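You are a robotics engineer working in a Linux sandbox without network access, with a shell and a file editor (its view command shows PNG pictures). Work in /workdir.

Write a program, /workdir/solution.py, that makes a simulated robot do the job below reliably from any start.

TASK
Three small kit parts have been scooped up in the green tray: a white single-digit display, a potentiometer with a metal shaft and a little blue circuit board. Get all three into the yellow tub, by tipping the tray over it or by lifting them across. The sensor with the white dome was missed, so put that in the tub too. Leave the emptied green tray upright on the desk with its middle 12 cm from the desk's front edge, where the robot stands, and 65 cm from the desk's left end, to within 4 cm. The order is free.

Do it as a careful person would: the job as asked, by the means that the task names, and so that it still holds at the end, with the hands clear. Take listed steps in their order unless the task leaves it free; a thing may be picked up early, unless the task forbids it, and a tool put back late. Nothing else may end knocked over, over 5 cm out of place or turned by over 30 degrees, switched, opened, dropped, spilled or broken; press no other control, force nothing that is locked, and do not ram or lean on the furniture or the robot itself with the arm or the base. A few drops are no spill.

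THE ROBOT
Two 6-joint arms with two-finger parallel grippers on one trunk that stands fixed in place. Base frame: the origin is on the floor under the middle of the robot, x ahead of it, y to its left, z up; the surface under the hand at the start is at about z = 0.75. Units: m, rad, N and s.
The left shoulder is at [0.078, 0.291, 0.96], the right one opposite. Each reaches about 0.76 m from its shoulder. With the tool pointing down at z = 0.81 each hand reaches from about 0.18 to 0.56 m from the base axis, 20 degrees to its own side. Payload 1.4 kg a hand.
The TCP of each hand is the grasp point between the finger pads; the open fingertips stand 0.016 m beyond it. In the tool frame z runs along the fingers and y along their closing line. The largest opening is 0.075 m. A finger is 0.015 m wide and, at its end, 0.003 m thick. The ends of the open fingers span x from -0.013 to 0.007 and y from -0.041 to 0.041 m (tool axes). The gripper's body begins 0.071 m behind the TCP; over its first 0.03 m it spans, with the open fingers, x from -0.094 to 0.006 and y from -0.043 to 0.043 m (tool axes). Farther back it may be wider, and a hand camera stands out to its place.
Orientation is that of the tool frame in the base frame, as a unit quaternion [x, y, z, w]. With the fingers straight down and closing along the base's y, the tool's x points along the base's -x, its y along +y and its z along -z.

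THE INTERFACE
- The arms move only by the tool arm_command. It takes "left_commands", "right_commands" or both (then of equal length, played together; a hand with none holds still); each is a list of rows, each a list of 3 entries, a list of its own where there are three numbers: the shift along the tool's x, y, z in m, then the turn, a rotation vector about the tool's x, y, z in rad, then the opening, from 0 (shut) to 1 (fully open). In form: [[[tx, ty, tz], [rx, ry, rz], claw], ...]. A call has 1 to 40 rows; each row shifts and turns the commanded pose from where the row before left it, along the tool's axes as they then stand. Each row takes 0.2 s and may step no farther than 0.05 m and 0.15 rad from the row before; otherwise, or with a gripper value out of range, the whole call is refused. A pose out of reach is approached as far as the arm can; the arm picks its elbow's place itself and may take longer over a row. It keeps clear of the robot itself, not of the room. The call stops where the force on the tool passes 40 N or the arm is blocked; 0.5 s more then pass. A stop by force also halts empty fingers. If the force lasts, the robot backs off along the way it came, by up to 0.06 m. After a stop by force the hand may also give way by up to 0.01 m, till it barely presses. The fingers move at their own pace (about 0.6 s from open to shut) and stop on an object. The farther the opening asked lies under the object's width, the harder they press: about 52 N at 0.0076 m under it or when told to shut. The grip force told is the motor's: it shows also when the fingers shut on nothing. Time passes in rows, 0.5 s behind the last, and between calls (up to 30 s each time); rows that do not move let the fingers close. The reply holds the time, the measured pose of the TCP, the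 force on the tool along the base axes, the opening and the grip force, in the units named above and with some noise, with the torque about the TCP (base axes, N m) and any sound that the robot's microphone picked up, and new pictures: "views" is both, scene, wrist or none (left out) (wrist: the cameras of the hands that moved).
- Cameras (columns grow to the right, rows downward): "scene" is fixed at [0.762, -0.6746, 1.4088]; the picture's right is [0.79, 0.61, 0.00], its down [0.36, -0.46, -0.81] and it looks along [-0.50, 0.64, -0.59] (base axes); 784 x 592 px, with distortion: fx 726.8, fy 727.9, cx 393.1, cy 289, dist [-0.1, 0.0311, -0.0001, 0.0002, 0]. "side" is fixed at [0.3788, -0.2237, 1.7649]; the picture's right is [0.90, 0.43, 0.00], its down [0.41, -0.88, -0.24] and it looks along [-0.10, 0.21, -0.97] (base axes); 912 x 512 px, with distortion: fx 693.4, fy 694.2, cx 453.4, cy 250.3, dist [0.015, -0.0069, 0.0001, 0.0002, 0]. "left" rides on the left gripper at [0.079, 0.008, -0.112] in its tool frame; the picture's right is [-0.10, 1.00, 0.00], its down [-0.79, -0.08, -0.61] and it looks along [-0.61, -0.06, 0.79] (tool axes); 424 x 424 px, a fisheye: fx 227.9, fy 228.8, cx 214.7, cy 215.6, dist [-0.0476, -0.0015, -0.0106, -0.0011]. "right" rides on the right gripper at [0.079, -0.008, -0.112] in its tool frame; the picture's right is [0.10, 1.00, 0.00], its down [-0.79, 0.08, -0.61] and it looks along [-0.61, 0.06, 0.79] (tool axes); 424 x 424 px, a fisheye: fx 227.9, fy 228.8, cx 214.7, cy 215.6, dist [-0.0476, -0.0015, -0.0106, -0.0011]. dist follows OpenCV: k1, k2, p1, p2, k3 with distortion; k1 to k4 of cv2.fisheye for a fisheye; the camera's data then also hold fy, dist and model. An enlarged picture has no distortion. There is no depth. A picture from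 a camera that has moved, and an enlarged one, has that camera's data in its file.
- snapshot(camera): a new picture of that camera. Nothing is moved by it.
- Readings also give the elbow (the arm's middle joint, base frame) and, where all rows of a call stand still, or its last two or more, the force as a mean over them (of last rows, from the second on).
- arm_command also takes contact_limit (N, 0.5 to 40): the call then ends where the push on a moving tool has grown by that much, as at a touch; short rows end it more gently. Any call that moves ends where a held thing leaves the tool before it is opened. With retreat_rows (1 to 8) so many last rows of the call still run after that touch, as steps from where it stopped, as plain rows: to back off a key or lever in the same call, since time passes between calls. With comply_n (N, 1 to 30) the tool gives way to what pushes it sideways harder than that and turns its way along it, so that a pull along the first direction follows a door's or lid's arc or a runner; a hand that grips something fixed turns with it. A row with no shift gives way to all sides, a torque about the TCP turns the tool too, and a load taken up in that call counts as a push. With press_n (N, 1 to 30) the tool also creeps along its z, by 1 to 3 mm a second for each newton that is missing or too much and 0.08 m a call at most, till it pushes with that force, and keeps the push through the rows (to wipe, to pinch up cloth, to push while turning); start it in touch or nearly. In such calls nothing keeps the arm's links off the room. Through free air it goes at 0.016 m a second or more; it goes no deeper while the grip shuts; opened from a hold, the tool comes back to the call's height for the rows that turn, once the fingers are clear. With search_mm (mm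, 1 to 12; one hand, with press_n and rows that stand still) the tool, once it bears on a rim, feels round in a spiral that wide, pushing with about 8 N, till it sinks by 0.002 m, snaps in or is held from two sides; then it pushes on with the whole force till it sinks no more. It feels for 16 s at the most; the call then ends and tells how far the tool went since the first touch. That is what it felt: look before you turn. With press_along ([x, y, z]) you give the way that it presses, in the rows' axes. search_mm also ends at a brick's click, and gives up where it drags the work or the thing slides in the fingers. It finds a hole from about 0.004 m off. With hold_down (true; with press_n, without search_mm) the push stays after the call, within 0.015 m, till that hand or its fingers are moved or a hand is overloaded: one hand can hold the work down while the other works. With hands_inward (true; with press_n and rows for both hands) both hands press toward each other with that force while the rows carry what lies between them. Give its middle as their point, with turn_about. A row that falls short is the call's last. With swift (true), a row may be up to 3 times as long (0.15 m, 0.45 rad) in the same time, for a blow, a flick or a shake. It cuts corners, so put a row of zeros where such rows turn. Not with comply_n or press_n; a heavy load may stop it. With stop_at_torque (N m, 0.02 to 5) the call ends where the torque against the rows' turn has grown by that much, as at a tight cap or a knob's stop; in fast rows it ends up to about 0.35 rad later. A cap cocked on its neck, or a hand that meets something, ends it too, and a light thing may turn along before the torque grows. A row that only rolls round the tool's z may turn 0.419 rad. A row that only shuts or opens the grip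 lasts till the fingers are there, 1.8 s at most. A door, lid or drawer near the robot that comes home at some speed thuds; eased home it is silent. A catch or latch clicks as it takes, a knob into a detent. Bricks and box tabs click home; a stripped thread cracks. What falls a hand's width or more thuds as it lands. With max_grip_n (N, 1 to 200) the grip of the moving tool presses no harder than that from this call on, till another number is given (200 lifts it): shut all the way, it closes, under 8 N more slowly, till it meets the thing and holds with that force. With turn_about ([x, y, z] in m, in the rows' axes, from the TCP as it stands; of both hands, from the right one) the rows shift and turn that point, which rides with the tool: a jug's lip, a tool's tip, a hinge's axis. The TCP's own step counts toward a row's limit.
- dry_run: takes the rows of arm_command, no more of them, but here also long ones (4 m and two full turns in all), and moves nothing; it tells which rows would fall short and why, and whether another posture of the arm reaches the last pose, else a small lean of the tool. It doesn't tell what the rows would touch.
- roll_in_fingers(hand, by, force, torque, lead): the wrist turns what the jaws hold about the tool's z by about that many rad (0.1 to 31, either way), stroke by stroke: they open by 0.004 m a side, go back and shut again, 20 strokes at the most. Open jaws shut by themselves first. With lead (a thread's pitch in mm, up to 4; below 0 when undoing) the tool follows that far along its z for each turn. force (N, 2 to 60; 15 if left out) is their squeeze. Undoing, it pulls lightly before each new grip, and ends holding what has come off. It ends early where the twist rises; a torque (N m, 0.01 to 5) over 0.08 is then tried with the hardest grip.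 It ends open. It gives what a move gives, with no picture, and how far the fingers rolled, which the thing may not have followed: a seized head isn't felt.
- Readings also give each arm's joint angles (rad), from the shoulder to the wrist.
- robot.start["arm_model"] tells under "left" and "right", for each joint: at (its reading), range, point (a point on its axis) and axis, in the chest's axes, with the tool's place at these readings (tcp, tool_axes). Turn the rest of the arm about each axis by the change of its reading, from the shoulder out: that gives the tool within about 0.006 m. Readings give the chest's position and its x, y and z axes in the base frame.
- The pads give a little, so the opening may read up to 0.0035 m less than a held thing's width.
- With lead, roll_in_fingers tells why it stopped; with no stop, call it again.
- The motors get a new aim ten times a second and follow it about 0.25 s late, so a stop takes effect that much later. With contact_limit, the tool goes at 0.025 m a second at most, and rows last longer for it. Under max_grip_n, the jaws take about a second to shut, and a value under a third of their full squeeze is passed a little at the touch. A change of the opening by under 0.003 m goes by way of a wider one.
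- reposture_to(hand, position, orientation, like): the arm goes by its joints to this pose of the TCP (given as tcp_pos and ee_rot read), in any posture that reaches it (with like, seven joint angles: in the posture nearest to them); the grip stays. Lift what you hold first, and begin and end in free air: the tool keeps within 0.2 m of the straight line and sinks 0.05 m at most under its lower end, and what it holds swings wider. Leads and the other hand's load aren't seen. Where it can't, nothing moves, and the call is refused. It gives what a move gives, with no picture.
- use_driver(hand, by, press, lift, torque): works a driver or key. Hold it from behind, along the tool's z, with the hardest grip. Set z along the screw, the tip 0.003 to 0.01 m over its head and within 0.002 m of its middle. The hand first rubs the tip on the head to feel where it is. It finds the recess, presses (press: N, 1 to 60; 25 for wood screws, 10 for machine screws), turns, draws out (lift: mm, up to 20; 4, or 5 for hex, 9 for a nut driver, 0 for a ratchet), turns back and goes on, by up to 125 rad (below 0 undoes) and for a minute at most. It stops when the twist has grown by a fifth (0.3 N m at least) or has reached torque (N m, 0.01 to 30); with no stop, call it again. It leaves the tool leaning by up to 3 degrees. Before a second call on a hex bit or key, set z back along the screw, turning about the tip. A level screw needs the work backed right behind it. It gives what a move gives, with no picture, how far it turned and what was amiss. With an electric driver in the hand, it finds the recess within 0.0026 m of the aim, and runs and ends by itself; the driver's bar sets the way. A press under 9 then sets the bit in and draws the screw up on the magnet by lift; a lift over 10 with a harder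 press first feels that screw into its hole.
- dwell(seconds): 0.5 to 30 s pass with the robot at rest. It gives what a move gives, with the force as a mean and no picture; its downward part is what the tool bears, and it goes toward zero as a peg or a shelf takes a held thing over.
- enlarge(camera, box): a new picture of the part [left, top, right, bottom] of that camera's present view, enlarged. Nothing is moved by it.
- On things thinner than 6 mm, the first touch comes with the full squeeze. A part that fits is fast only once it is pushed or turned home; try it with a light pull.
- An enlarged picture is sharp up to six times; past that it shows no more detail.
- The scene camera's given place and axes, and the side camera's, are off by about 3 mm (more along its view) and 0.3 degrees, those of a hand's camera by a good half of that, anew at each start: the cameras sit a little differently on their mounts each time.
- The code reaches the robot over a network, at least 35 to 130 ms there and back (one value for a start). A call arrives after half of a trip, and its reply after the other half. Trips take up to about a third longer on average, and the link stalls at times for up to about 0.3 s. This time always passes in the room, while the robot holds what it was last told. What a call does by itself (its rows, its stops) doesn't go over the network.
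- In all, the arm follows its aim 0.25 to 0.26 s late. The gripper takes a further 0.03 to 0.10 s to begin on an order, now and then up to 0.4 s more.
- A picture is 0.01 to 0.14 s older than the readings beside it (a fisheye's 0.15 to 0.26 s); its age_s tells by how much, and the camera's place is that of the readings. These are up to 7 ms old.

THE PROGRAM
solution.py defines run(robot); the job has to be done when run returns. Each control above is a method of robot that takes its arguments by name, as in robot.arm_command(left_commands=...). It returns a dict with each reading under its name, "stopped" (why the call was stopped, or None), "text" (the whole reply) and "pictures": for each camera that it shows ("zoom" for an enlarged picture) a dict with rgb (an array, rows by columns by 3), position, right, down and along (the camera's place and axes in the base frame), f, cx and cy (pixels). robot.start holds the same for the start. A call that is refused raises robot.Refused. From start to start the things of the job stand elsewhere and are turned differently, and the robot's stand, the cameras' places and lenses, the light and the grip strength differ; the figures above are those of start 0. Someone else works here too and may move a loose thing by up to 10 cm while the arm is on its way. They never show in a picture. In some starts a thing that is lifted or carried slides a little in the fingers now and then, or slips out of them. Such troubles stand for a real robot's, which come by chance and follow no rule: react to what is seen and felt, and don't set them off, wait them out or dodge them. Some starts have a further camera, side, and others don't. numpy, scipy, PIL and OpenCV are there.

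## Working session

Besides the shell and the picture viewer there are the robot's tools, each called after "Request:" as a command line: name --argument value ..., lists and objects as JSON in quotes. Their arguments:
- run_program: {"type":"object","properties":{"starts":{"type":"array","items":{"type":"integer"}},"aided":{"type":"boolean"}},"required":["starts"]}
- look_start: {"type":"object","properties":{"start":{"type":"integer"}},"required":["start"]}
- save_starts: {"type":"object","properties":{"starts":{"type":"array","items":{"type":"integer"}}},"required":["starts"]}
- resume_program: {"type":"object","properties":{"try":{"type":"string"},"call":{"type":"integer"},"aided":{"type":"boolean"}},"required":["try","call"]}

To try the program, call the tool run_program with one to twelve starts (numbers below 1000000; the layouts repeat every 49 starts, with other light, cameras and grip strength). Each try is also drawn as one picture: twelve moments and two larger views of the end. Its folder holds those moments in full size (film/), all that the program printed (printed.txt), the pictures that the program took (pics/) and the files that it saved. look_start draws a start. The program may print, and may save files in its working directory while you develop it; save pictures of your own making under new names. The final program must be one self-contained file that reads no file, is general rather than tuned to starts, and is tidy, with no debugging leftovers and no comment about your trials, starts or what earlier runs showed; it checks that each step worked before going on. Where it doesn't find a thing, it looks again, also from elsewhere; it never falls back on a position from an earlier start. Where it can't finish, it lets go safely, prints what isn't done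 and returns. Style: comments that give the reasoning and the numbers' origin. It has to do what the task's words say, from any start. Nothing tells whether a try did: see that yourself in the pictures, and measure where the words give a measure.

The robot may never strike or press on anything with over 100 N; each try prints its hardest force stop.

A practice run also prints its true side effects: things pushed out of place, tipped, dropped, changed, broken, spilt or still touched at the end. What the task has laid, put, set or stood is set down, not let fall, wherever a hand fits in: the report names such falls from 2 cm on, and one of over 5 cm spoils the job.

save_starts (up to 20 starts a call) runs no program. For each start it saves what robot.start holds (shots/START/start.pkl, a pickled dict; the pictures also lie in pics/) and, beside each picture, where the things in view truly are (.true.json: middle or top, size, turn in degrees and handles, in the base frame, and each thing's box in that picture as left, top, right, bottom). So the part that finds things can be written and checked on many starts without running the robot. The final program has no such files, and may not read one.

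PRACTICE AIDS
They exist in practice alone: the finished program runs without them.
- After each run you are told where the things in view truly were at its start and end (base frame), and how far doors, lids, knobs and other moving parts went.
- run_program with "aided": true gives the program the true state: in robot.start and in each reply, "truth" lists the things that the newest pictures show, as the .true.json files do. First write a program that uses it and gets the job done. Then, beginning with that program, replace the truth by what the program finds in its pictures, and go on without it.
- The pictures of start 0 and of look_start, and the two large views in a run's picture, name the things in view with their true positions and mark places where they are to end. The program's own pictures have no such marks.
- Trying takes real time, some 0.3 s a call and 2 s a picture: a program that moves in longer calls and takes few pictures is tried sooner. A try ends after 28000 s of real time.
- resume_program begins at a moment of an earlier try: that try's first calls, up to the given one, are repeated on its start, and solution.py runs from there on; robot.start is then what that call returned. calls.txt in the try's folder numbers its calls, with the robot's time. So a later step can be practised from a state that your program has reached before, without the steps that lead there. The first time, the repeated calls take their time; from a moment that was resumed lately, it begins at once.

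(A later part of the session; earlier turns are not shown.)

```bash
cd /workdir; sed -n 310,372p src/f_job.py; cat src/c_tumbled.py
```

```text
            raise Trouble(f'the {arm.side} hand did not come into line')
        arm.glide(plan.place, plan.axes, speed=0.03)
        # More than friction explains, and it has met something: then it must not push on.
        short = np.linalg.norm(arm.pose[0] - plan.place)
        if short > 0.003 + 0.014 * arm.span(plan.place):
            return short
        return arm.settle(plan.place, plan.axes)

    def shift_tray(self):
        """Pinch a wall and carry the tray to its goal, just clear of the desk."""
        def plans(arm):
            return plan_shift(arm, [*self.clutter(), self.bins[TUB]], self.parts or [],
                              self.bins[TRAY], self.goal)

        arm = self.use(min(self.arms, key=lambda arm: plans(arm)[0].cost + 8 * arm.span(self.goal)))
        self.parts = parts_in_tray(self.inspect(arm, TRAY), self.bins[TRAY])
        pinch, end = plans(arm)
        if pinch.place is None:
            raise Trouble('the tray is out of reach')
        self.hover(arm, pinch, self.obstacles())
        pinch, tray = self.confirm(arm, TRAY, pinch), self.bins[TRAY]
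        if not pinch:
            return
        if self.approach(arm, pinch) > 0.007:
            raise Trouble("the fingers did not get over the tray's wall")
        if not 0.0004 < arm.fingers(0.0, max_grip_n=35) < 0.005:
            raise Trouble("the fingers do not hold the tray's wall")
        self.ground.bare |= tray.outside(WORKSPACE.at(DESK)) < 0
        rim = tray.rim()[0][::3]
        load = (np.vstack([rim, rim - 0.016 * UP]) - pinch.place) @ pinch.axes
        arm.glide(pinch.place + 0.008 * UP, pinch.axes, speed=0.03)
        travel(arm, [self.clutter()[1], self.bins[TUB]], end.place + 0.008 * UP, end.axes, load, speed=0.07)
        arm.glide(end.place, end.axes, speed=0.03)
        arm.settle(end.place, end.axes, within=0.003, tries=2)
        turn = end.axes @ pinch.axes.T
        self.bins[TRAY] = Bin(TRAY, end.place + turn @ (tray.middle - pinch.place),
                              tray.yaw + rotvec(turn)[2], rough=True)
        arm.fingers(pinch.opening)
        arm.rise(end.place[2] + RUN_IN + HOVER)
        self.parts = parts_in_tray(self.inspect(arm, TRAY), self.bins[TRAY])

    # Taking the small things

    def best_arm(self, thing):
        """The arm that can both take a thing there and set it down in the tub."""
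        load = PAD + 0.012 * np.vstack([np.eye(3), -np.eye(3)])

        def cost(arm):
            return (plan_grasp(arm, self.obstacles(thing), thing).cost
                    + plan_release(arm, self.obstacles(), self.bins[TUB], load, 0.034).cost
                    + 8 * arm.span(thing.middle))

        return min(self.arms, key=cost)

    def arm_for(self, place):
        """The best arm for a small thing whose shape is not known yet."""
        chart = Chart(place, 0.02, 0.002)
        disc = np.linalg.norm(chart.xy - place[:2], axis=-1) < 0.012
        return self.best_arm(Part(chart, disc, DESK + WALL, np.float32(disc)))

    def take_from_tray(self, what='part'):
        self.carrier = self.carrier or self.arm_for(self.bins[TRAY].middle)
        arm = self.use(self.carrier)
from c_sensor import *


# ---------------------------------------------------------------- the sensor after a fall

def sensor_skin():
    """Points 1 mm apart on the sensor's surface, in its own axes, and their colours: 1 to 4
    are green, white, orange and black; 5 is the board's rim, which has no colour to rely on."""
    steps = np.arange(-0.0165, 0.017, 0.001)
    points = np.stack(grid(steps, steps, steps), -1)
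    x, y, z = points.T

    def block(middle, *half):
        return box_distance(points - middle, np.array(half)) < 0

    board = block([0, 0, -0.001], *Sensor.BOARD, 0.001)
    top = (block(Sensor.PLINTH_TOP / 2 * UP, Sensor.PLINTH, Sensor.PLINTH, Sensor.PLINTH_TOP / 2)
           | (z > 0) & (np.linalg.norm(points - Sensor.DOME_MIDDLE * UP, axis=1) < Sensor.DOME - 0.0003))
    feet = (np.hypot(abs(x) - Sensor.STANCE[0], abs(y) - Sensor.STANCE[1]) < Sensor.FOOT) & (-Sensor.FEET < z) & (z < 0)
    chip_and_plug = block([0.001, 0, -0.003], 0.002, 0.005, 0.001) | block([0.01, 0, -0.003], 0.001, 0.004, 0.002)
    colours = np.select([board & (box_distance(points[:, :2], np.array(Sensor.BOARD)) > -0.001), board, top,
                         block([-0.011, 0, -0.005], 0.002, 0.006, 0.003), feet | chip_and_plug], [5, 1, 2, 3, 4])
    solid = (colours > 0).reshape(3 * [len(steps)])
    skin = (solid & ~ndimage.binary_erosion(solid, np.ones((3, 3, 3)))).ravel()
    return points[skin], colours[skin]


def grain(image, blur, least):
    """The direction of edges as cosine and sine of twice their angle, so that it does not
    matter which side is darker. Slopes under `least` a pixel fade out."""
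    across, down = (ndimage.gaussian_filter(np.float32(image), blur, order, truncate=2.5, axes=(-2, -1))
                    for order in ((0, 1), (1, 0)))
    size = across ** 2 + down ** 2 + least ** 2
    return [(across ** 2 - down ** 2) / size, 2 * across * down / size]


class Clues:
    """What an enlarged picture says for and against the sensor near a place, in any attitude.
    The sensor is drawn in small cells, and each cell's colour and edge is weighed."""

    CELL, HALF = 0.0014, 16
    SKIN, COLOURS = sensor_skin()

    def __init__(self, view, near):
        self.view, self.distance = view, np.linalg.norm(near - view.position)
        sight = unit(near - view.position)
        self.axes = view.axes @ rot(np.cross(view.axes[2], sight)).T
        steps = self.CELL * np.arange(-self.HALF, self.HALF + 1)
        self.cells = np.stack(grid(steps, steps), -1) @ self.axes[[1, 0]]
        colours, cell = view.colours, self.CELL * view.focal[0] / self.distance

        def ramp(image, low, high):
            return np.clip((image - low) / (high - low), 0, 1)

        green = ramp(-colours.red, 0.15, 0.4) * (colours.light > 12)
        orange = ramp(colours.red, 0.4, 0.55) * ramp(-colours.blue, 0.25, 0.45) * (colours.light > 16)
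        white = colours.grey * ramp(colours.light, 28, 45)
        black = ramp(-colours.light, -45, -25) * (1 - green) * (1 - orange)
        layers = []
        # About so much of each part shows in its colour. The weight is the logarithm of how
        # much likelier that is than in the 6 cm round about, so a grey bag counts for nothing.
        for shown, share in ((green, 0.7), (white, 0.8), (orange, 0.6), (black, 0.6)):
            usual = np.clip(ndimage.uniform_filter(shown, int(0.06 / self.CELL * cell)), 0.04, share)
            layers.append(shown * np.log(share / usual) + (1 - shown) * np.log((1 - share) / (1 - usual)))
        layers += [2 * layer for layer in grain(colours.shade, 0.35 * cell, 0.13 / cell)]
        self.layers = [ndimage.gaussian_filter(layer * (1 - view.hand), 0.3 * cell) for layer in layers]

    def around(self, middles):
        """The weights of the cells round each of these places."""
        pixels = np.float32(self.view.project(middles[:, None] + self.cells))
        return np.hstack([cv2.remap(layer, pixels, None, cv2.INTER_LINEAR) for layer in self.layers])

    def drawn(self, turns):
        """The sensor in each of these attitudes, in the same layers as the weights."""
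        points, side = self.SKIN @ np.swapaxes(self.axes @ turns, 1, 2), 2 * self.HALF + 1
        cells = np.rint(points[..., :2] / (1 + points[..., 2:] / self.distance) / self.CELL).astype(int) + self.HALF
        # Depth and colour go into one number, so that the least in a cell is the nearest point.
        images = np.full((len(turns), side, side), 8000)
        np.minimum.at(images, (np.arange(len(turns))[:, None], *np.clip(cells, 0, side - 1).T[::-1].swapaxes(1, 2)),
                      8 * np.int64(500 + 1e4 * points[..., 2]) + self.COLOURS)
        images %= 8
        layers = [images == colour for colour in (1, 2, 3, 4)]
        layers += grain(np.array([0, 1, 2, 2, -1, 1])[images], 0.7, 0.3)
        return np.stack(layers, 1, dtype=np.float32).reshape(len(turns), -1)

    def guess(self, near, radius):
        """The best of 3000 attitudes, some 10 degrees apart, within `radius` of a place."""
        steps = np.arange(-radius, radius, 0.002)
        middles = near + np.stack(grid(steps, steps), -1) @ self.axes[:2]
        turns, weights = Rotation.random(3000, 0).as_matrix(), self.around(middles).T
        scores = np.vstack([self.drawn(some) @ weights for some in np.array_split(turns, 10)])
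        turn, place = np.unravel_index(scores.argmax(), scores.shape)
        # Lying or standing, its middle is about as high; the picture gives only the direction.
        return Tumbled(self.view.on_plane(self.view.project(middles[place]), Sensor.STANDING + 0.004),
                       turns[turn], scores.max())


class Tumbled:
    """The sensor in any attitude; the fingers are to reach as far past it as when it stands."""

    PLAY = Sensor.PLAY

    def __init__(self, middle, axes, likeness):
        self.middle, self.core, self.axes, self.likeness = middle, middle, axes, likeness
        self.floor = max(middle[2] - Sensor.FEET, DESK)
        self.cloud = middle + Clues.SKIN[::7] @ axes.T

    def fitted(self, clues, reach):
        """The pose near this one that suits several pictures best; together they tell its height."""
        def score(rows):
            turns = rot(rows[:, :3]) @ self.axes
            return np.mean([dot(one.drawn(turns), one.around(self.middle + rows[:, 3:])) for one in clues], 0)

        row, likeness = climb(score, np.zeros(6), np.diag([0.08] * 3 + [reach] * 3), 6, 150)
        return Tumbled(self.middle + row[3:], rot(row[:3]) @ self.axes, likeness)
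```

```bash
cd /workdir; cat src/d_plan.py
```

```text
from b_arm import *
from c_desk import *
from c_sensor import *


# ---------------------------------------------------------------- keeping clear

PAD = np.array([-0.002, 0.0, 0.009])


def hand_shape(side):
    """Points on a shut hand in tool axes, each with the share of the half opening by which
    it moves along y and the room that it should have."""
    points = []
    for z in np.r_[0.0145:-0.026:-0.004, -0.030:-0.061:-0.0075]:
        edge, thickness = np.interp(z, STATIONS, SLANTED_EDGE), np.interp(z, STATIONS, THICKNESS)
        for x in np.linspace(edge, 0.006, int((0.006 - edge) / 0.009) + 2):
            points += [(x, finger * y, z, finger) for finger in (1, -1) for y in (0, thickness)]
    # Nothing else may stand between the fingers either.
    points += [(x, 0, 0.0145, share) for x in (-0.005, 0.005) for share in np.linspace(-0.75, 0.75, 7)]
    x, y, z = grid(np.linspace(-0.094, 0.006, 8), np.linspace(-0.043, 0.043, 6), [-0.065, -0.1])
    points += list(zip(x, y, z, 0 * x))
    # The camera is a cube of 20 mm on a rod, 8 mm to the hand's own side.
    points += [(x, 0, -0.117, 0) for x in np.arange(0.02, 0.08, 0.01)]
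    cube = np.stack(grid(*[[-0.01, 0.0, 0.01]] * 3), -1) @ rot([0, np.radians(37.6), 0])
    points += [(*point, 0) for point in cube + [0.085, 0.008 * side, -0.121]]
    points = np.array(points)
    # A wrong angle counts for more the farther a point is from the fingertips.
    room = np.interp(np.linalg.norm(points[:, :3] - PAD, axis=1), [0.0, 0.06], [0.004, 0.007])
    return points[:, :3], points[:, 3], room


HANDS = {'left': hand_shape(1), 'right': hand_shape(-1)}


def tips_below(axes, opening):
    """How far the lowest corner of the fingertips lies under the TCP."""
    up = axes[..., 2, :]
    return (0.006 * abs(up[..., 0]) + (opening / 2 + 0.003) * abs(up[..., 1])
            - 0.0145 * up[..., 2])


def crowding(arm, obstacles, places, axes, openings, load=None):
    """For each pose, how much room (m) the hand and its load lack."""
    shape, shares, room = HANDS[arm.side]
    shape = np.tile(shape, (len(places), 1, 1))
    shape[..., 1] += np.multiply.outer(np.broadcast_to(openings, len(places)) / 2, shares)
    if load is not None:
        shape = np.concatenate([shape, np.tile(load, (len(places), 1, 1))], 1)
        room = np.r_[room, np.full(len(load), 0.006)]
    points, as_read = (at[:, None] + shape @ np.swapaxes(turned, 1, 2) for at, turned in (
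        (places, axes), arm.chain.forward(arm.solve(places, axes))))
    # Going by its own readings, the robot will not bring a hand within 10 to 14 mm of itself.
    gap = np.minimum(robot_distance(as_read) - 0.008, points[..., 2] - DESK + 0.002)
    low = points[..., 2] < DESK + TUB.height + 0.015
    for obstacle in obstacles:
        gap[low] = np.minimum(gap[low], obstacle.distance(points[low]))
    lack = np.maximum(room - gap, 0)
    # The sum tells a wall that cuts through the hand from one that only grazes it.
    return lack.max(1) + 0.03 * lack.sum(1)


def cheapest(costs, usable, extra):
    """The usable candidate with the least sum of its cost and a dearer `extra` cost,
    as (index, sum). Candidates that cannot win any more are not worked out."""
    order = np.flatnonzero(usable)[np.argsort(costs[usable])]
    best, least = None, np.inf
    for first in range(0, min(len(order), 6000), 150):
        batch = order[first:first + 150]
        if costs[batch[0]] >= least:
            break
        totals = costs[batch] + extra(batch)
        if totals.min() < least:
            best, least = batch[totals.argmin()], totals.min()
    return best, least


def travel(arm, obstacles, place, axes, load=None, speed=0.18, lifts=(0, 0.03, 0.06, 0.1, 0.16)):
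    """Go to a pose by the lowest way that has room."""
    start = arm.poses(arm.joints)
    best, least = None, np.inf
    for lift in lifts:
        height = min(start[0][2], place[2]) + lift
        stops = [arm.joints]
        stops += [arm.solve(np.r_[at[:2], height], turned)
                  for at, turned in (start, (place, axes)) if at[2] < height]
        stops.append(arm.solve(place, axes))
        path = np.vstack([arm.way(first, last) for first, last in zip(stops, stops[1:])])
        lack = crowding(arm, obstacles, *arm.poses(path), max(arm.width, arm.opening), load)
        excess = lack.max() - max(lack[0], lack[-1])
        if excess < least:
            best, least = path, excess
        if excess < 0.0005:
            break
    if least > 0.012:
        raise Trouble(f'the {arm.side} hand has no clear way')
    arm.follow(best, speed)
    arm.anchor()
    if np.linalg.norm(arm.pose[0] - arm.poses(best[-1])[0]) > 0.03:
        raise Trouble(f'the {arm.side} hand did not get where it was sent')


# ---------------------------------------------------------------- choosing poses

# Costs have no unit: 1 is a slight drawback, such as a millimetre of missing room.
Plan = namedtuple('Plan', 'cost place axes opening')
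NO_PLAN = Plan(np.inf, None, None, None)
# The fingers run in to a grasp over the first length, and wait the second above its start.
RUN_IN, HOVER = 0.018, 0.028
# A load is lifted this far: 2 cm clear of the tub, the highest thing near.
CARRY = TUB.height + 0.02


def shunned(axes, shun):
    """The cost of trying again along closing lines that have failed."""
    return sum(3 * (abs(axes[..., 1] @ failed) > np.cos(np.radians(12))) for failed in shun)


def plan_look(arm, obstacles, point, distance):
    """A pose from which the camera looks steeply down on a point, past the fingers."""
    yaw, tilt, aside, ahead = grid(degrees(-90, 90, 10), degrees(-21, 72, 3),
                                   [0.04, 0.02, 0.0, -0.02], distance + np.array([0, 0.03, 0.07]))
    axes = tool_axes(arm.bearing(point) + yaw, tilt)
    target = np.stack([aside, 0 * aside, ahead], -1)
    places = point - dot(axes, target[:, None])
    sight = dot(axes, (target - arm.eye.position)[:, None])
    slant = np.arccos(-sight[:, 2] / np.linalg.norm(sight, axis=1))
    around = point + 0.04 * heading(degrees(0, 345, 15))
    hidden = 1 - past_beam((point - sight)[:, None], around).mean(1)
    costs = (10 * abs(slant - 0.2) + 8 * abs(yaw) + abs(tilt) + 50 * (0.04 - aside)
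             + 20 * (ahead - distance) + 50 * hidden)
    usable = arm.reaches(places, axes) & (places[:, 2] > DESK + 0.075)
    best, cost = cheapest(costs, usable, lambda k: 1000 * crowding(
        arm, obstacles, places[k] - 0.015 * UP, axes[k], arm.FULL_OPENING))
    return NO_PLAN if best is None else Plan(cost, places[best], axes[best], arm.FULL_OPENING)


def plan_lookout(arm, front, points):
    """A high pose over the desk's front edge from which the camera sees two points."""
    bearing, span, height, turn, tilt = grid(degrees(-30, 80, 10), np.linspace(0.2, 0.55, 8),
                                             np.linspace(1.05, 1.2, 4), degrees(-45, 45, 15),
                                             degrees(-20, 20, 10))
    axes = tool_axes(front.inward + turn, tilt)
    places = arm.chain.base * [1, 1, 0] + span[:, None] * heading(bearing) + height[:, None] * UP
    sights = (points - places[:, None]) @ axes - arm.eye.position
    ahead, aside, down = np.moveaxis(sights * [-1, 1, 1], -1, 0)
    behind_fingers = (ahead > 0.45 * down) & (abs(aside) < 0.4 * down)
    near_border = np.maximum(np.arccos(unit(sights) @ arm.eye.axes[2]) - 0.8, 0)
    # High up and as far from one point as from the other, a wrong place matters least.
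    costs = (10 * abs(np.diff(np.log(dot(sights, sights)))[:, 0]) - 10 * height + abs(tilt) + abs(turn)
             + 10 * abs((places - front.point) @ heading(front.inward) - 0.15)
             + (5 * behind_fingers + 30 * near_border).sum(1))
    best = np.where(arm.spare(places, axes) > 0.2, costs, np.inf).argmin()
    # Shut, the fingers hide the least.
    return Plan(costs[best], places[best], axes[best], 0.004)


def best_plan(arm, obstacles, propose, axes, steps, load=None):
    """The cheapest plan that `propose` makes of a row of numbers. Each third of the grid
    with these `axes` gives its best row, which is then improved by about the given steps."""
    def lack(plans, k=slice(None)):
        return 1000 * crowding(arm, obstacles, plans.place[k], plans.axes[k], plans.opening[k], load)

    def score(rows):
        plans = propose(*rows.T)
        return -plans.cost - lack(plans)

    starts = []
    for rows in np.array_split(np.stack(grid(*axes), -1), 3):
        plans = propose(*rows.T)
        index, cost = cheapest(plans.cost, np.isfinite(plans.cost), partial(lack, plans))
        if index is not None:
            starts.append((cost, rows[index]))
    best = NO_PLAN
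    for cost, row in sorted(starts, key=lambda start: start[0]):
        # Climbing seldom takes more than two thirds off a cost.
        if cost < 3 * best.cost - 3:
            row, value = climb(score, row, np.diag(steps), rounds=8, count=200)
            if -value < best.cost:
                best = Plan(-value, *(field[0] for field in propose(*row[:, None])[1:]))
    return best


def plan_grasp(arm, obstacles, thing, shun=(), like=None):
    """A pinch across a small thing: if possible not along a closing line in `shun`, and
    with the tool's axes much `like` the given ones."""
    middle = thing.core
    narrowest = np.ptp(thing.cloud @ heading(degrees(0, 178, 2)).T, axis=0).min()

    def propose(yaw, tilt, roll, ahead, play, clear):
        # The play on either side and the tips' height cover the errors of sight and of aim.
        play, clear = np.clip(play, *thing.PLAY), np.clip(clear, 0.0, 0.002)
        axes = tool_axes(arm.bearing(middle) + yaw, tilt, roll)
        closing = axes[..., 1]
        low, high = (edge((thing.cloud - middle) @ closing.T, 0) for edge in (np.min, np.max))
        openings = np.minimum(high - low + 2 * play, arm.FULL_OPENING)
        forward = unit(np.cross(closing, UP))
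        upward = np.cross(forward, closing)
        places = middle + closing * (low + high)[:, None] / 2 + forward * ahead[:, None] - axes @ PAD
        sunk = thing.floor + clear + tips_below(axes, openings) - places[:, 2]
        places += upward * (sunk / upward[:, 2])[:, None]
        slope = np.degrees(abs(np.arcsin(closing[:, 2])))
        askew = np.degrees(abs(wrap(np.arctan2(closing[:, 1], closing[:, 0]) - thing.yaw, np.pi / 2)))
        # Pads that do not reach some way past the thing's middle squeeze it away; under their
        # straight edge it is drawn nearer instead, so that edge needs 3 mm less.
        x, _, z = np.einsum('ni,nij->jn', middle - places, axes)
        cover = np.min([STATIONS[-1] - z, 0.009 - x, 0.75 * (x - np.interp(z, STATIONS, SLANTED_EDGE))], 0)
        # Pads hold best on flat sides and with a level closing line; the less they reach past
        # a thing, the less they can meet; at 15 degrees of lean their wedge stands upright.
        costs = (250 * (high - low - narrowest) + 0.12 * askew + 0.2 * slope
                 + 1e6 * np.maximum(0.0055 - cover, 0) ** 2 + 1000 * (thing.PLAY[1] - play + 0.002 - clear)
                 + 150 * abs(ahead + 0.008) + 3 * abs(tilt - np.radians(15)) + 0.7 * abs(yaw)
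                 + shunned(axes, shun))
        if like is not None:
            costs += 15 * np.linalg.norm(axes - like, axis=(1, 2))
        # The farthest things can only be had with the elbow at its limit.
        spare = arm.spare(places, axes)
        costs += np.where(spare > 0.025, 8 * np.maximum(0.25 - spare, 0), np.inf)
        return Plan(costs, places, axes, openings)

    return best_plan(arm, obstacles, propose,
                     (degrees(-105, 105, 7.5), degrees(0, 63, 3), degrees(-40, 40, 10),
                      [-0.007, -0.002, 0.003], [0.006], [0.002]), [0.06, 0.04, 0.06, 0.002, 0.001, 0.001])


def plan_release(arm, obstacles, tub, load, opening, taken=(), shun=()):
    """A pose that holds the load (points in tool axes) just over the tub's floor, away
    from the spots that are `taken` and, if possible, from the closing lines in `shun`."""
    # Where things lie already, the load stays a little higher, so as not to press on them.
    least_gap = 0.012 if taken else 0.007

    def propose(yaw, tilt, lean, along, across, gap):
        gap, facing = np.clip(gap, least_gap, 0.03), arm.bearing(tub.middle) + yaw
        axes = rot(lean[:, None] * heading(facing)) @ tool_axes(facing, tilt)
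        spots = tub.middle + heading(facing) * along[:, None] + heading(facing + np.pi / 2) * across[:, None]
        places = spots - axes @ load.mean(0)
        below = np.maximum(-(axes[:, 2] @ load.T).min(1), tips_below(axes, opening))
        places[:, 2] = DESK + WALL + gap + below
        # From 2 cm on, a thing is dropped rather than set down.
        costs = (3 * abs(tilt - np.radians(15)) + 0.7 * abs(yaw) + 5 * abs(lean) + 200 * (gap - least_gap)
                 + 800 * np.maximum(gap - 0.016, 0) + shunned(axes, shun))
        for spot in taken or [tub.middle]:
            costs += 100 * np.maximum(0.025 - np.linalg.norm(spots - spot, axis=1), 0)
        usable = arm.reaches(places, axes) & arm.reaches(places + CARRY * UP, axes)
        # The fingers are made wider than they are, to keep them well off the walls.
        return Plan(np.where(usable, costs, np.inf), places, axes, np.full(len(yaw), opening + 0.004))

    plan = best_plan(arm, [*obstacles, Hollow(tub)], propose,
                     (degrees(-105, 105, 10), degrees(-10, 50, 10), degrees(-15, 15, 15),
                      [-0.016, -0.008, 0.0, 0.01], [-0.008, 0.0, 0.008], [0.014]),
                     [0.1, 0.08, 0.08, 0.004, 0.004, 0.003], load)
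    return plan._replace(opening=opening)


def plan_nearer(arm, obstacles, grasp, middle):
    """The nearest pose, as high and as steep as a grasp, that stands the thing with this
    middle on bare wood, well within reach and with 4 cm of room round it."""
    def propose(span, swing, twist):
        turns = rot((swing + twist)[:, None] * UP)
        spots = arm.chain.base * [1, 1, 0] + span[:, None] * heading(arm.bearing(middle) + swing) + middle[2] * UP
        places, axes = spots + turns @ (grasp.place - middle), turns @ grasp.axes
        costs = 20 * np.linalg.norm(spots - middle, axis=1) + 10 * abs(swing) + abs(twist)
        usable = (0.35 < span) & (span < 0.6) & arm.reaches(places, axes) & arm.reaches(places + HOVER * UP, axes)
        return Plan(np.where(usable, costs, np.inf), places, axes, np.full(len(span), grasp.opening))

    room = np.vstack([middle + radius * heading(degrees(0, 345, 15)) for radius in (0.012, 0.023, 0.034)])
    return best_plan(arm, obstacles, propose, (np.linspace(0.36, 0.58, 12), degrees(-40, 40, 4), degrees(-30, 30, 15)),
                     [0.01, 0.03, 0.1], (room - 0.005 * UP - grasp.place) @ grasp.axes)


def plan_shift(arm, obstacles, contents, tray, goal):
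    """Where to pinch a wall of the tray and where to set it down, as two plans."""
    opening = 0.020
    wall, slide, flip, tilt, turn, goal_x, goal_y = grid(
        np.arange(4), [-0.025, 0.0, 0.025], [0, np.pi], degrees(0, 54, 3), degrees(-30, 30, 15),
        [-0.012, 0.0, 0.012], [-0.012, 0.0, 0.012])
    normal = tray.yaw + wall * np.pi / 2
    yaw = normal + np.pi / 2 + flip
    grips = (heading(normal) * (tray.half[wall % 2] - WALL / 2)[:, None]
             + heading(normal + np.pi / 2) * slide[:, None])
    axes, end_axes = tool_axes(yaw, tilt), tool_axes(yaw + turn, tilt)
    places = tray.middle + grips - axes @ PAD
    # The tips go 15 mm down the 22 mm of the wall's inside.
    places[:, 2] = tray.middle[2] - 0.015 + tips_below(axes, opening)
    goals = np.stack([goal[0] + goal_x, goal[1] + goal_y, 0 * turn + tray.middle[2]], -1)
    ends = goals + dot(rot(turn[:, None] * UP), (places - tray.middle)[:, None])
    costs = (3 * abs(tilt - np.radians(15)) + 4 * abs(turn) + 60 * abs(slide) + (wall % 2 == 0)
             + 300 * np.hypot(goal_x, goal_y) + 0.7 * abs(wrap(yaw - arm.bearing(tray.middle))))
    usable = np.all([arm.reaches(at + lift * UP, turned) for lift in (0, RUN_IN + HOVER)
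                     for at, turned in ((places, axes), (ends, end_axes))], 0)
    rim = tray.rim()[0] - tray.middle

    def lack(k):
        outline = goals[k, None] + rim @ np.swapaxes(rot(turn[k, None] * UP), 1, 2) - 0.015 * UP
        gap = np.min([obstacle.distance(outline).min(1) for obstacle in obstacles], 0)
        return (1000 * crowding(arm, obstacles + contents, places[k], axes[k], opening)
                + 1000 * crowding(arm, obstacles, ends[k], end_axes[k], opening)
                + 300 * np.maximum(0.02 - gap, 0))

    best, cost = cheapest(costs, usable, lack)
    if best is None:
        return NO_PLAN, NO_PLAN
    return (Plan(cost, places[best], axes[best], opening),
            Plan(cost, ends[best], end_axes[best], opening))
```

```bash
cd /workdir; cat src/c_sensor.py; cat src/head.txt
```

```text
from a_geom import *


# ---------------------------------------------------------------- the sensor

def rectangle(half_x, half_y, z, step=0.003):
    """Points round a level rectangle, and their outward normals."""
    points, normals = [], []
    for sign in (1, -1):
        for x in np.arange(step / 2, half_x, step):
            points += [(x, sign * half_y, z), (-x, sign * half_y, z)]
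            normals += [(0, sign, 0)] * 2
        for y in np.arange(step / 2, half_y, step):
            points += [(sign * half_x, y, z), (sign * half_x, -y, z)]
            normals += [(sign, 0, 0)] * 2
    return np.array(points), np.array(normals, float)


def past(eye, points, half, z):
    """Whether the lines of sight to points pass outside a level rectangle at height z."""
    rays = points - eye
    return (abs(points + rays * (z - points[..., 2:]) / rays[..., 2:])[..., :2] > half).any(-1)


class Sensor:
    """The sensor on its feet: a green board that carries a white plinth and the dome. Its
    pose is the middle of the board's top, then its yaw. Two orange trimmers stand out from
    under the board's side at -x. Sizes are from pictures."""

    BOARD, BORDER = (0.012, 0.016), 0.0004
    PLINTH, PLINTH_TOP = 0.0114, 0.0034
    DOME, DOME_MIDDLE = 0.0112, 0.0027
    FEET, FOOT, STANCE = 0.0101, 0.002, (0.009, 0.0125)
    STANDING = DESK + 0.002 + FEET
    TURNS = degrees(0, 165, 15)
    TRIMMERS = np.stack(grid([-0.0135], np.linspace(-0.006, 0.006, 5), [-0.003, -0.005, -0.007]), -1)
    # It lies among other things, so the open fingers get only the room that their aim needs.
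    # A finger that came down beyond a lead beside it would pinch that too.
    PLAY = 0.004, 0.004

    def __init__(self, pose, likeness):
        self.middle, self.yaw, self.likeness = pose[:3], pose[3], likeness

    @property
    def core(self):
        return self.middle + self.DOME_MIDDLE * UP

    @property
    def floor(self):
        return self.middle[2] - self.FEET

    @staticmethod
    def whiteness(view):
        return view.colours.grey * np.clip((view.colours.light - 40) / 30, 0, 1)

    @classmethod
    def score_turns(cls, view, places, reach, yaws):
        """For each place the best score, and the yaw that gives it."""
        scores = np.array([np.concatenate([
            cls.score(view, np.c_[some, np.full(len(some), yaw)], reach)
            for some in np.array_split(places, len(places) // 1000 + 1)]) for yaw in yaws])
        return scores.max(0), yaws[scores.argmax(0)]

    @classmethod
    def past_top(cls, eye, points):
        """Whether neither dome nor plinth hides points from an eye, all in its own axes."""
        offsets, rays = points - cls.DOME_MIDDLE * UP, unit(points - eye)
        nearest = offsets - rays * np.maximum(dot(offsets, rays), 0)[..., None]
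        return ((np.linalg.norm(nearest, axis=-1) > cls.DOME - 2e-4)
                & past(eye, points, cls.PLINTH - 1e-5, cls.PLINTH_TOP))

    @classmethod
    def edges(cls, eye):
        """The edges of board, plinth, dome and feet as eyes see them, in the sensor's own axes.
        Each is (points, the way across toward the darker side, how long each piece looks)."""
        dome = cls.DOME_MIDDLE * UP
        sight = unit(dome - eye)
        level = unit(np.cross(sight, UP))

        def rim(half_x, half_y, z):
            points, normals = rectangle(half_x, half_y, z)
            along = np.cross(np.cross(normals, UP), unit(points - eye))
            across = unit(along * np.sign(dot(along, normals))[..., None])
            return points + 0 * eye, across, cls.past_top(eye, points) * np.linalg.norm(along, axis=-1)

        angles = degrees(-10, 190, 12.5)[:, None]
        radial = np.cos(angles) * level + np.sin(angles) * np.cross(level, sight)
        skyline = dome + cls.DOME * radial
        x, y, z, side = grid([-1, 1], [-1, 1], [-0.004, -0.0065, -0.009], [-1, 1])
        outward = side[:, None] * level
        feet = np.c_[np.c_[x, y] * cls.STANCE, z] + cls.FOOT * outward
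        return [rim(*cls.BOARD, 0.0), rim(cls.PLINTH, cls.PLINTH, cls.PLINTH_TOP),
                (skyline, radial, past(eye, skyline, cls.PLINTH, cls.PLINTH_TOP) & (skyline[..., 2] > cls.PLINTH_TOP)),
                (feet, -outward, past(eye, feet, cls.BOARD, 0.0) & past(eye, feet, cls.BOARD, -0.0016))]

    @classmethod
    def score(cls, view, poses, reach, coloured=True):
        """How well the picture fits each pose, from 0 to 1: outlines that differ from what
        lies `reach` beside them, and if `coloured`, green at the board's ends and a white dome."""
        middles, axes = poses[:, None, :3], rot(poses[:, 3:] * UP)
        eye = (view.position - middles) @ axes

        def seen(image, points):
            return view.sample(image, middles + points @ np.swapaxes(axes, 1, 2))

        def mean(values, weights):
            return (values * weights).sum(1) / (weights.sum(1) + 1)

        edges = cls.edges(eye)
        board, plinth, dome, feet = (np.tanh(2.5 * (seen(view.colours.shade, points - reach * across)
                                                    - seen(view.colours.shade, points + reach * across)))
                                     for points, across, _ in edges)
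        # The plinth's sides and what lies behind the dome may be brighter or darker.
        outlined = mean(np.hstack([board, abs(plinth), abs(dome), feet]), np.hstack([edge[2] for edge in edges]))
        if not coloured:
            return outlined
        ends = np.stack(grid([-0.009, -0.006, -0.003, 0.003, 0.006, 0.009], [-0.0137, 0.0137], [0]), -1)
        green = mean(seen(np.clip(-view.colours.red / 0.3, 0, 1), ends), cls.past_top(eye, ends))
        radial = edges[2][1]
        face = cls.DOME_MIDDLE * UP + np.hstack([0.004 * radial[:, ::4], 0.008 * radial[:, 2:-2:2]])
        return seen(cls.whiteness(view), face).mean(1) * (0.6 * outlined + 0.4 * green)

    def sharpened(self, view):
        """The sensor with its edges fitted to a fraction of a pixel, or None. Its distance
        shows only in its size: 0.1 mm on each side makes 1.5 mm."""
        axes, sight = rot(self.yaw * UP), unit(self.middle - view.position)
        edges = self.edges((view.position - self.middle)[None, None] @ axes)
        points, across, lengths = (np.concatenate([piece[0] for piece in field]) for field in zip(*edges))
        kinds = np.repeat(np.arange(4), [edge[2].size for edge in edges])
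        points[kinds == 0, :2] *= 1 - self.BORDER / 2 / np.array(self.BOARD)
        shown = lengths > 0
        normals = across[shown] @ axes.T
        outline = Outline(view, self.middle, points[shown] @ axes.T, normals, np.cross(normals, sight),
                          [0.03, 0.03, 0.1, 0.02, 0.02, 0.02])
        # In red light the green is dark, so the board's white border is a bright line.
        light = ndimage.gaussian_filter(np.sqrt(np.float32(view.rgb[..., 0])), 0.7)
        # A fit at a wrong distance can match one flank, but never both.
        level = unit(np.cross(sight, UP))
        flanks = [lengths[shown] * abs(normals @ level) * (side * outline.arms @ level > 0) for side in (1, -1)]
        best_share, best = 0.3, None
        for farther in (0.0, 0.006, -0.006, 0.012, -0.012):
            outline.motion = np.r_[0, 0, 0, farther * sight]
            for reach in (0.0012, 0.0008, 0.0005, 0.0003):
                at = partial(outline.profiles, light, reach)
                step, line = at(-0.00012) - at(0.00012), at(0.0) - (at(-0.00035) + at(0.00035)) / 2
                strength = np.nan_to_num(np.choose(kinds[shown, None], [line, step, abs(step), step]))
                matched = (outline.snap(strength, reach, 0.25) < 0.0001) * np.tanh(strength.max(1))
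            whole, left, right = (matched @ weights / (weights.sum() + 1e-9)
                                  for weights in (lengths[shown], *flanks))
            share = np.sqrt(whole * min(left, right))
            if share > best_share:
                best_share, best = share, Sensor(np.r_[self.middle + outline.motion[3:],
                                                       self.yaw + outline.motion[2]], share)
        return best

    def tracked(self, view):
        """The sensor within a few millimetres of this place, or None. Between the fingers it
        lies in their shade, so only its outline counts."""
        sight = unit(self.middle - view.position)
        level = unit(np.cross(sight, UP))
        spread, pose = np.c_[[level, np.cross(level, sight)], [0, 0]], np.r_[self.middle, self.yaw]
        for reach, scale in ((0.0007, 0.002), (0.00035, 0.0004)):
            pose, likeness = climb(lambda poses: self.score(view, poses, reach, False), pose, scale * spread, 3)
        return Sensor(pose, likeness).sharpened(view)

    def orient(self, view, expected):
        """Outlines leave a half turn open. The trimmers make their side redder by 0.3 or
        more, unless it is turned away; in doubt the yaw stays near the expected one."""
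        self.yaw = expected + wrap(self.yaw - expected, np.pi)
        offsets = self.TRIMMERS @ rot(self.yaw * UP).T
        here, opposite = (np.median(view.sample(view.colours.red, self.middle + offsets * [side, side, 1]))
                          for side in (1, -1))
        if here - opposite + 0.5 * unit(view.position - self.middle) @ heading(self.yaw) < -0.1:
            self.yaw += np.pi

    @property
    def cloud(self):
        """Points on the board, the trimmers, the feet, the plinth and the dome."""
        turn, rise = grid(degrees(0, 337.5, 22.5), np.radians([10, 25, 45, 70]))
        dome = self.DOME * (heading(turn) * np.cos(rise)[:, None] + UP * np.sin(rise)[:, None])
        points = np.vstack([rectangle(*self.BOARD, 0.0)[0], self.TRIMMERS,
                            rectangle(0.010, 0.013, -0.006, 0.006)[0],
                            rectangle(0.010, 0.013, -self.FEET, 0.012)[0],
                            rectangle(self.PLINTH, self.PLINTH, self.PLINTH_TOP)[0],
                            dome + self.DOME_MIDDLE * UP])
        return self.middle + points @ rot(self.yaw * UP).T


def fit_sensor(view, near, radius, yaw=None):
    """The sensor's best pose within `radius` of a place, from an enlarged picture. If its
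    yaw is given, that and its distance are kept, and only its direction is measured."""
    sight = unit(near - view.position)
    level = unit(np.cross(sight, UP))
    directions = np.array([level, np.cross(level, sight), sight])
    steps = np.arange(-radius, radius + 1e-6, 0.002)
    places = near + np.stack(grid(steps, steps, [0.0]), -1) @ directions
    places = places[view.sample(Sensor.whiteness(view), places + 0.008 * UP) > 0.3]
    if not len(places):
        return Sensor(np.r_[near, 0], 0.0)
    free = yaw is None
    scores, yaws = Sensor.score_turns(view, places, 0.0015, Sensor.TURNS if free else np.array([yaw]))
    spread = np.diag([0.0, 0.0, 0.0, 0.1 * free])
    spread[:3, :3] = [[0.001], [0.001], [0.006 * free]] * directions
    fits = []
    for start in np.argsort(-scores)[:3]:
        pose = np.r_[places[start], yaws[start]]
        for reach, scale in ((0.0007, 1.0), (0.00035, 0.4)):
            pose, likeness = climb(lambda poses: Sensor.score(view, poses, reach), pose, scale * spread, 4)
        fits.append(Sensor(pose, likeness))
    return max(fits, key=lambda fit: fit.likeness)


def sensor_candidates(view, count):
    """Places in a whole picture that may hold the sensor, the likeliest first."""
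    points = WORKSPACE.at(Sensor.STANDING)
    white = view.sample(Sensor.whiteness(view), points + 0.008 * UP)
    # The dome is white all over, and what lies round it is not.
    spots = (cv2.blur(white, (3, 3)) > 0.6) & (cv2.blur(white, (15, 15)) < 0.8)
    scores = np.zeros_like(white)
    if spots.any():
        scores[spots] = Sensor.score_turns(view, points[spots], 0.002, Sensor.TURNS)[0]
    return [np.r_[place, Sensor.STANDING] for _, place in WORKSPACE.peaks(scores, 0.025, count)]
"""Move the kit parts and the motion sensor into the yellow tub, and set the green tray in
its place on the desk.

The tray is carried to its place first, by one wall, and the parts are then lifted across one
at a time. Everything is found in pictures: roughly from the fixed cameras, then closely
from the hand that is to take it. Since the arms' readings are some degrees off, each close
look at a thing of known shape also corrects a model of that arm's error. Every step ends
with a check; after a trouble the hands are cleared, the desk is looked over again and the
first step that is still needed is tried anew. Units are m, rad and N, in the base frame.
"""
```

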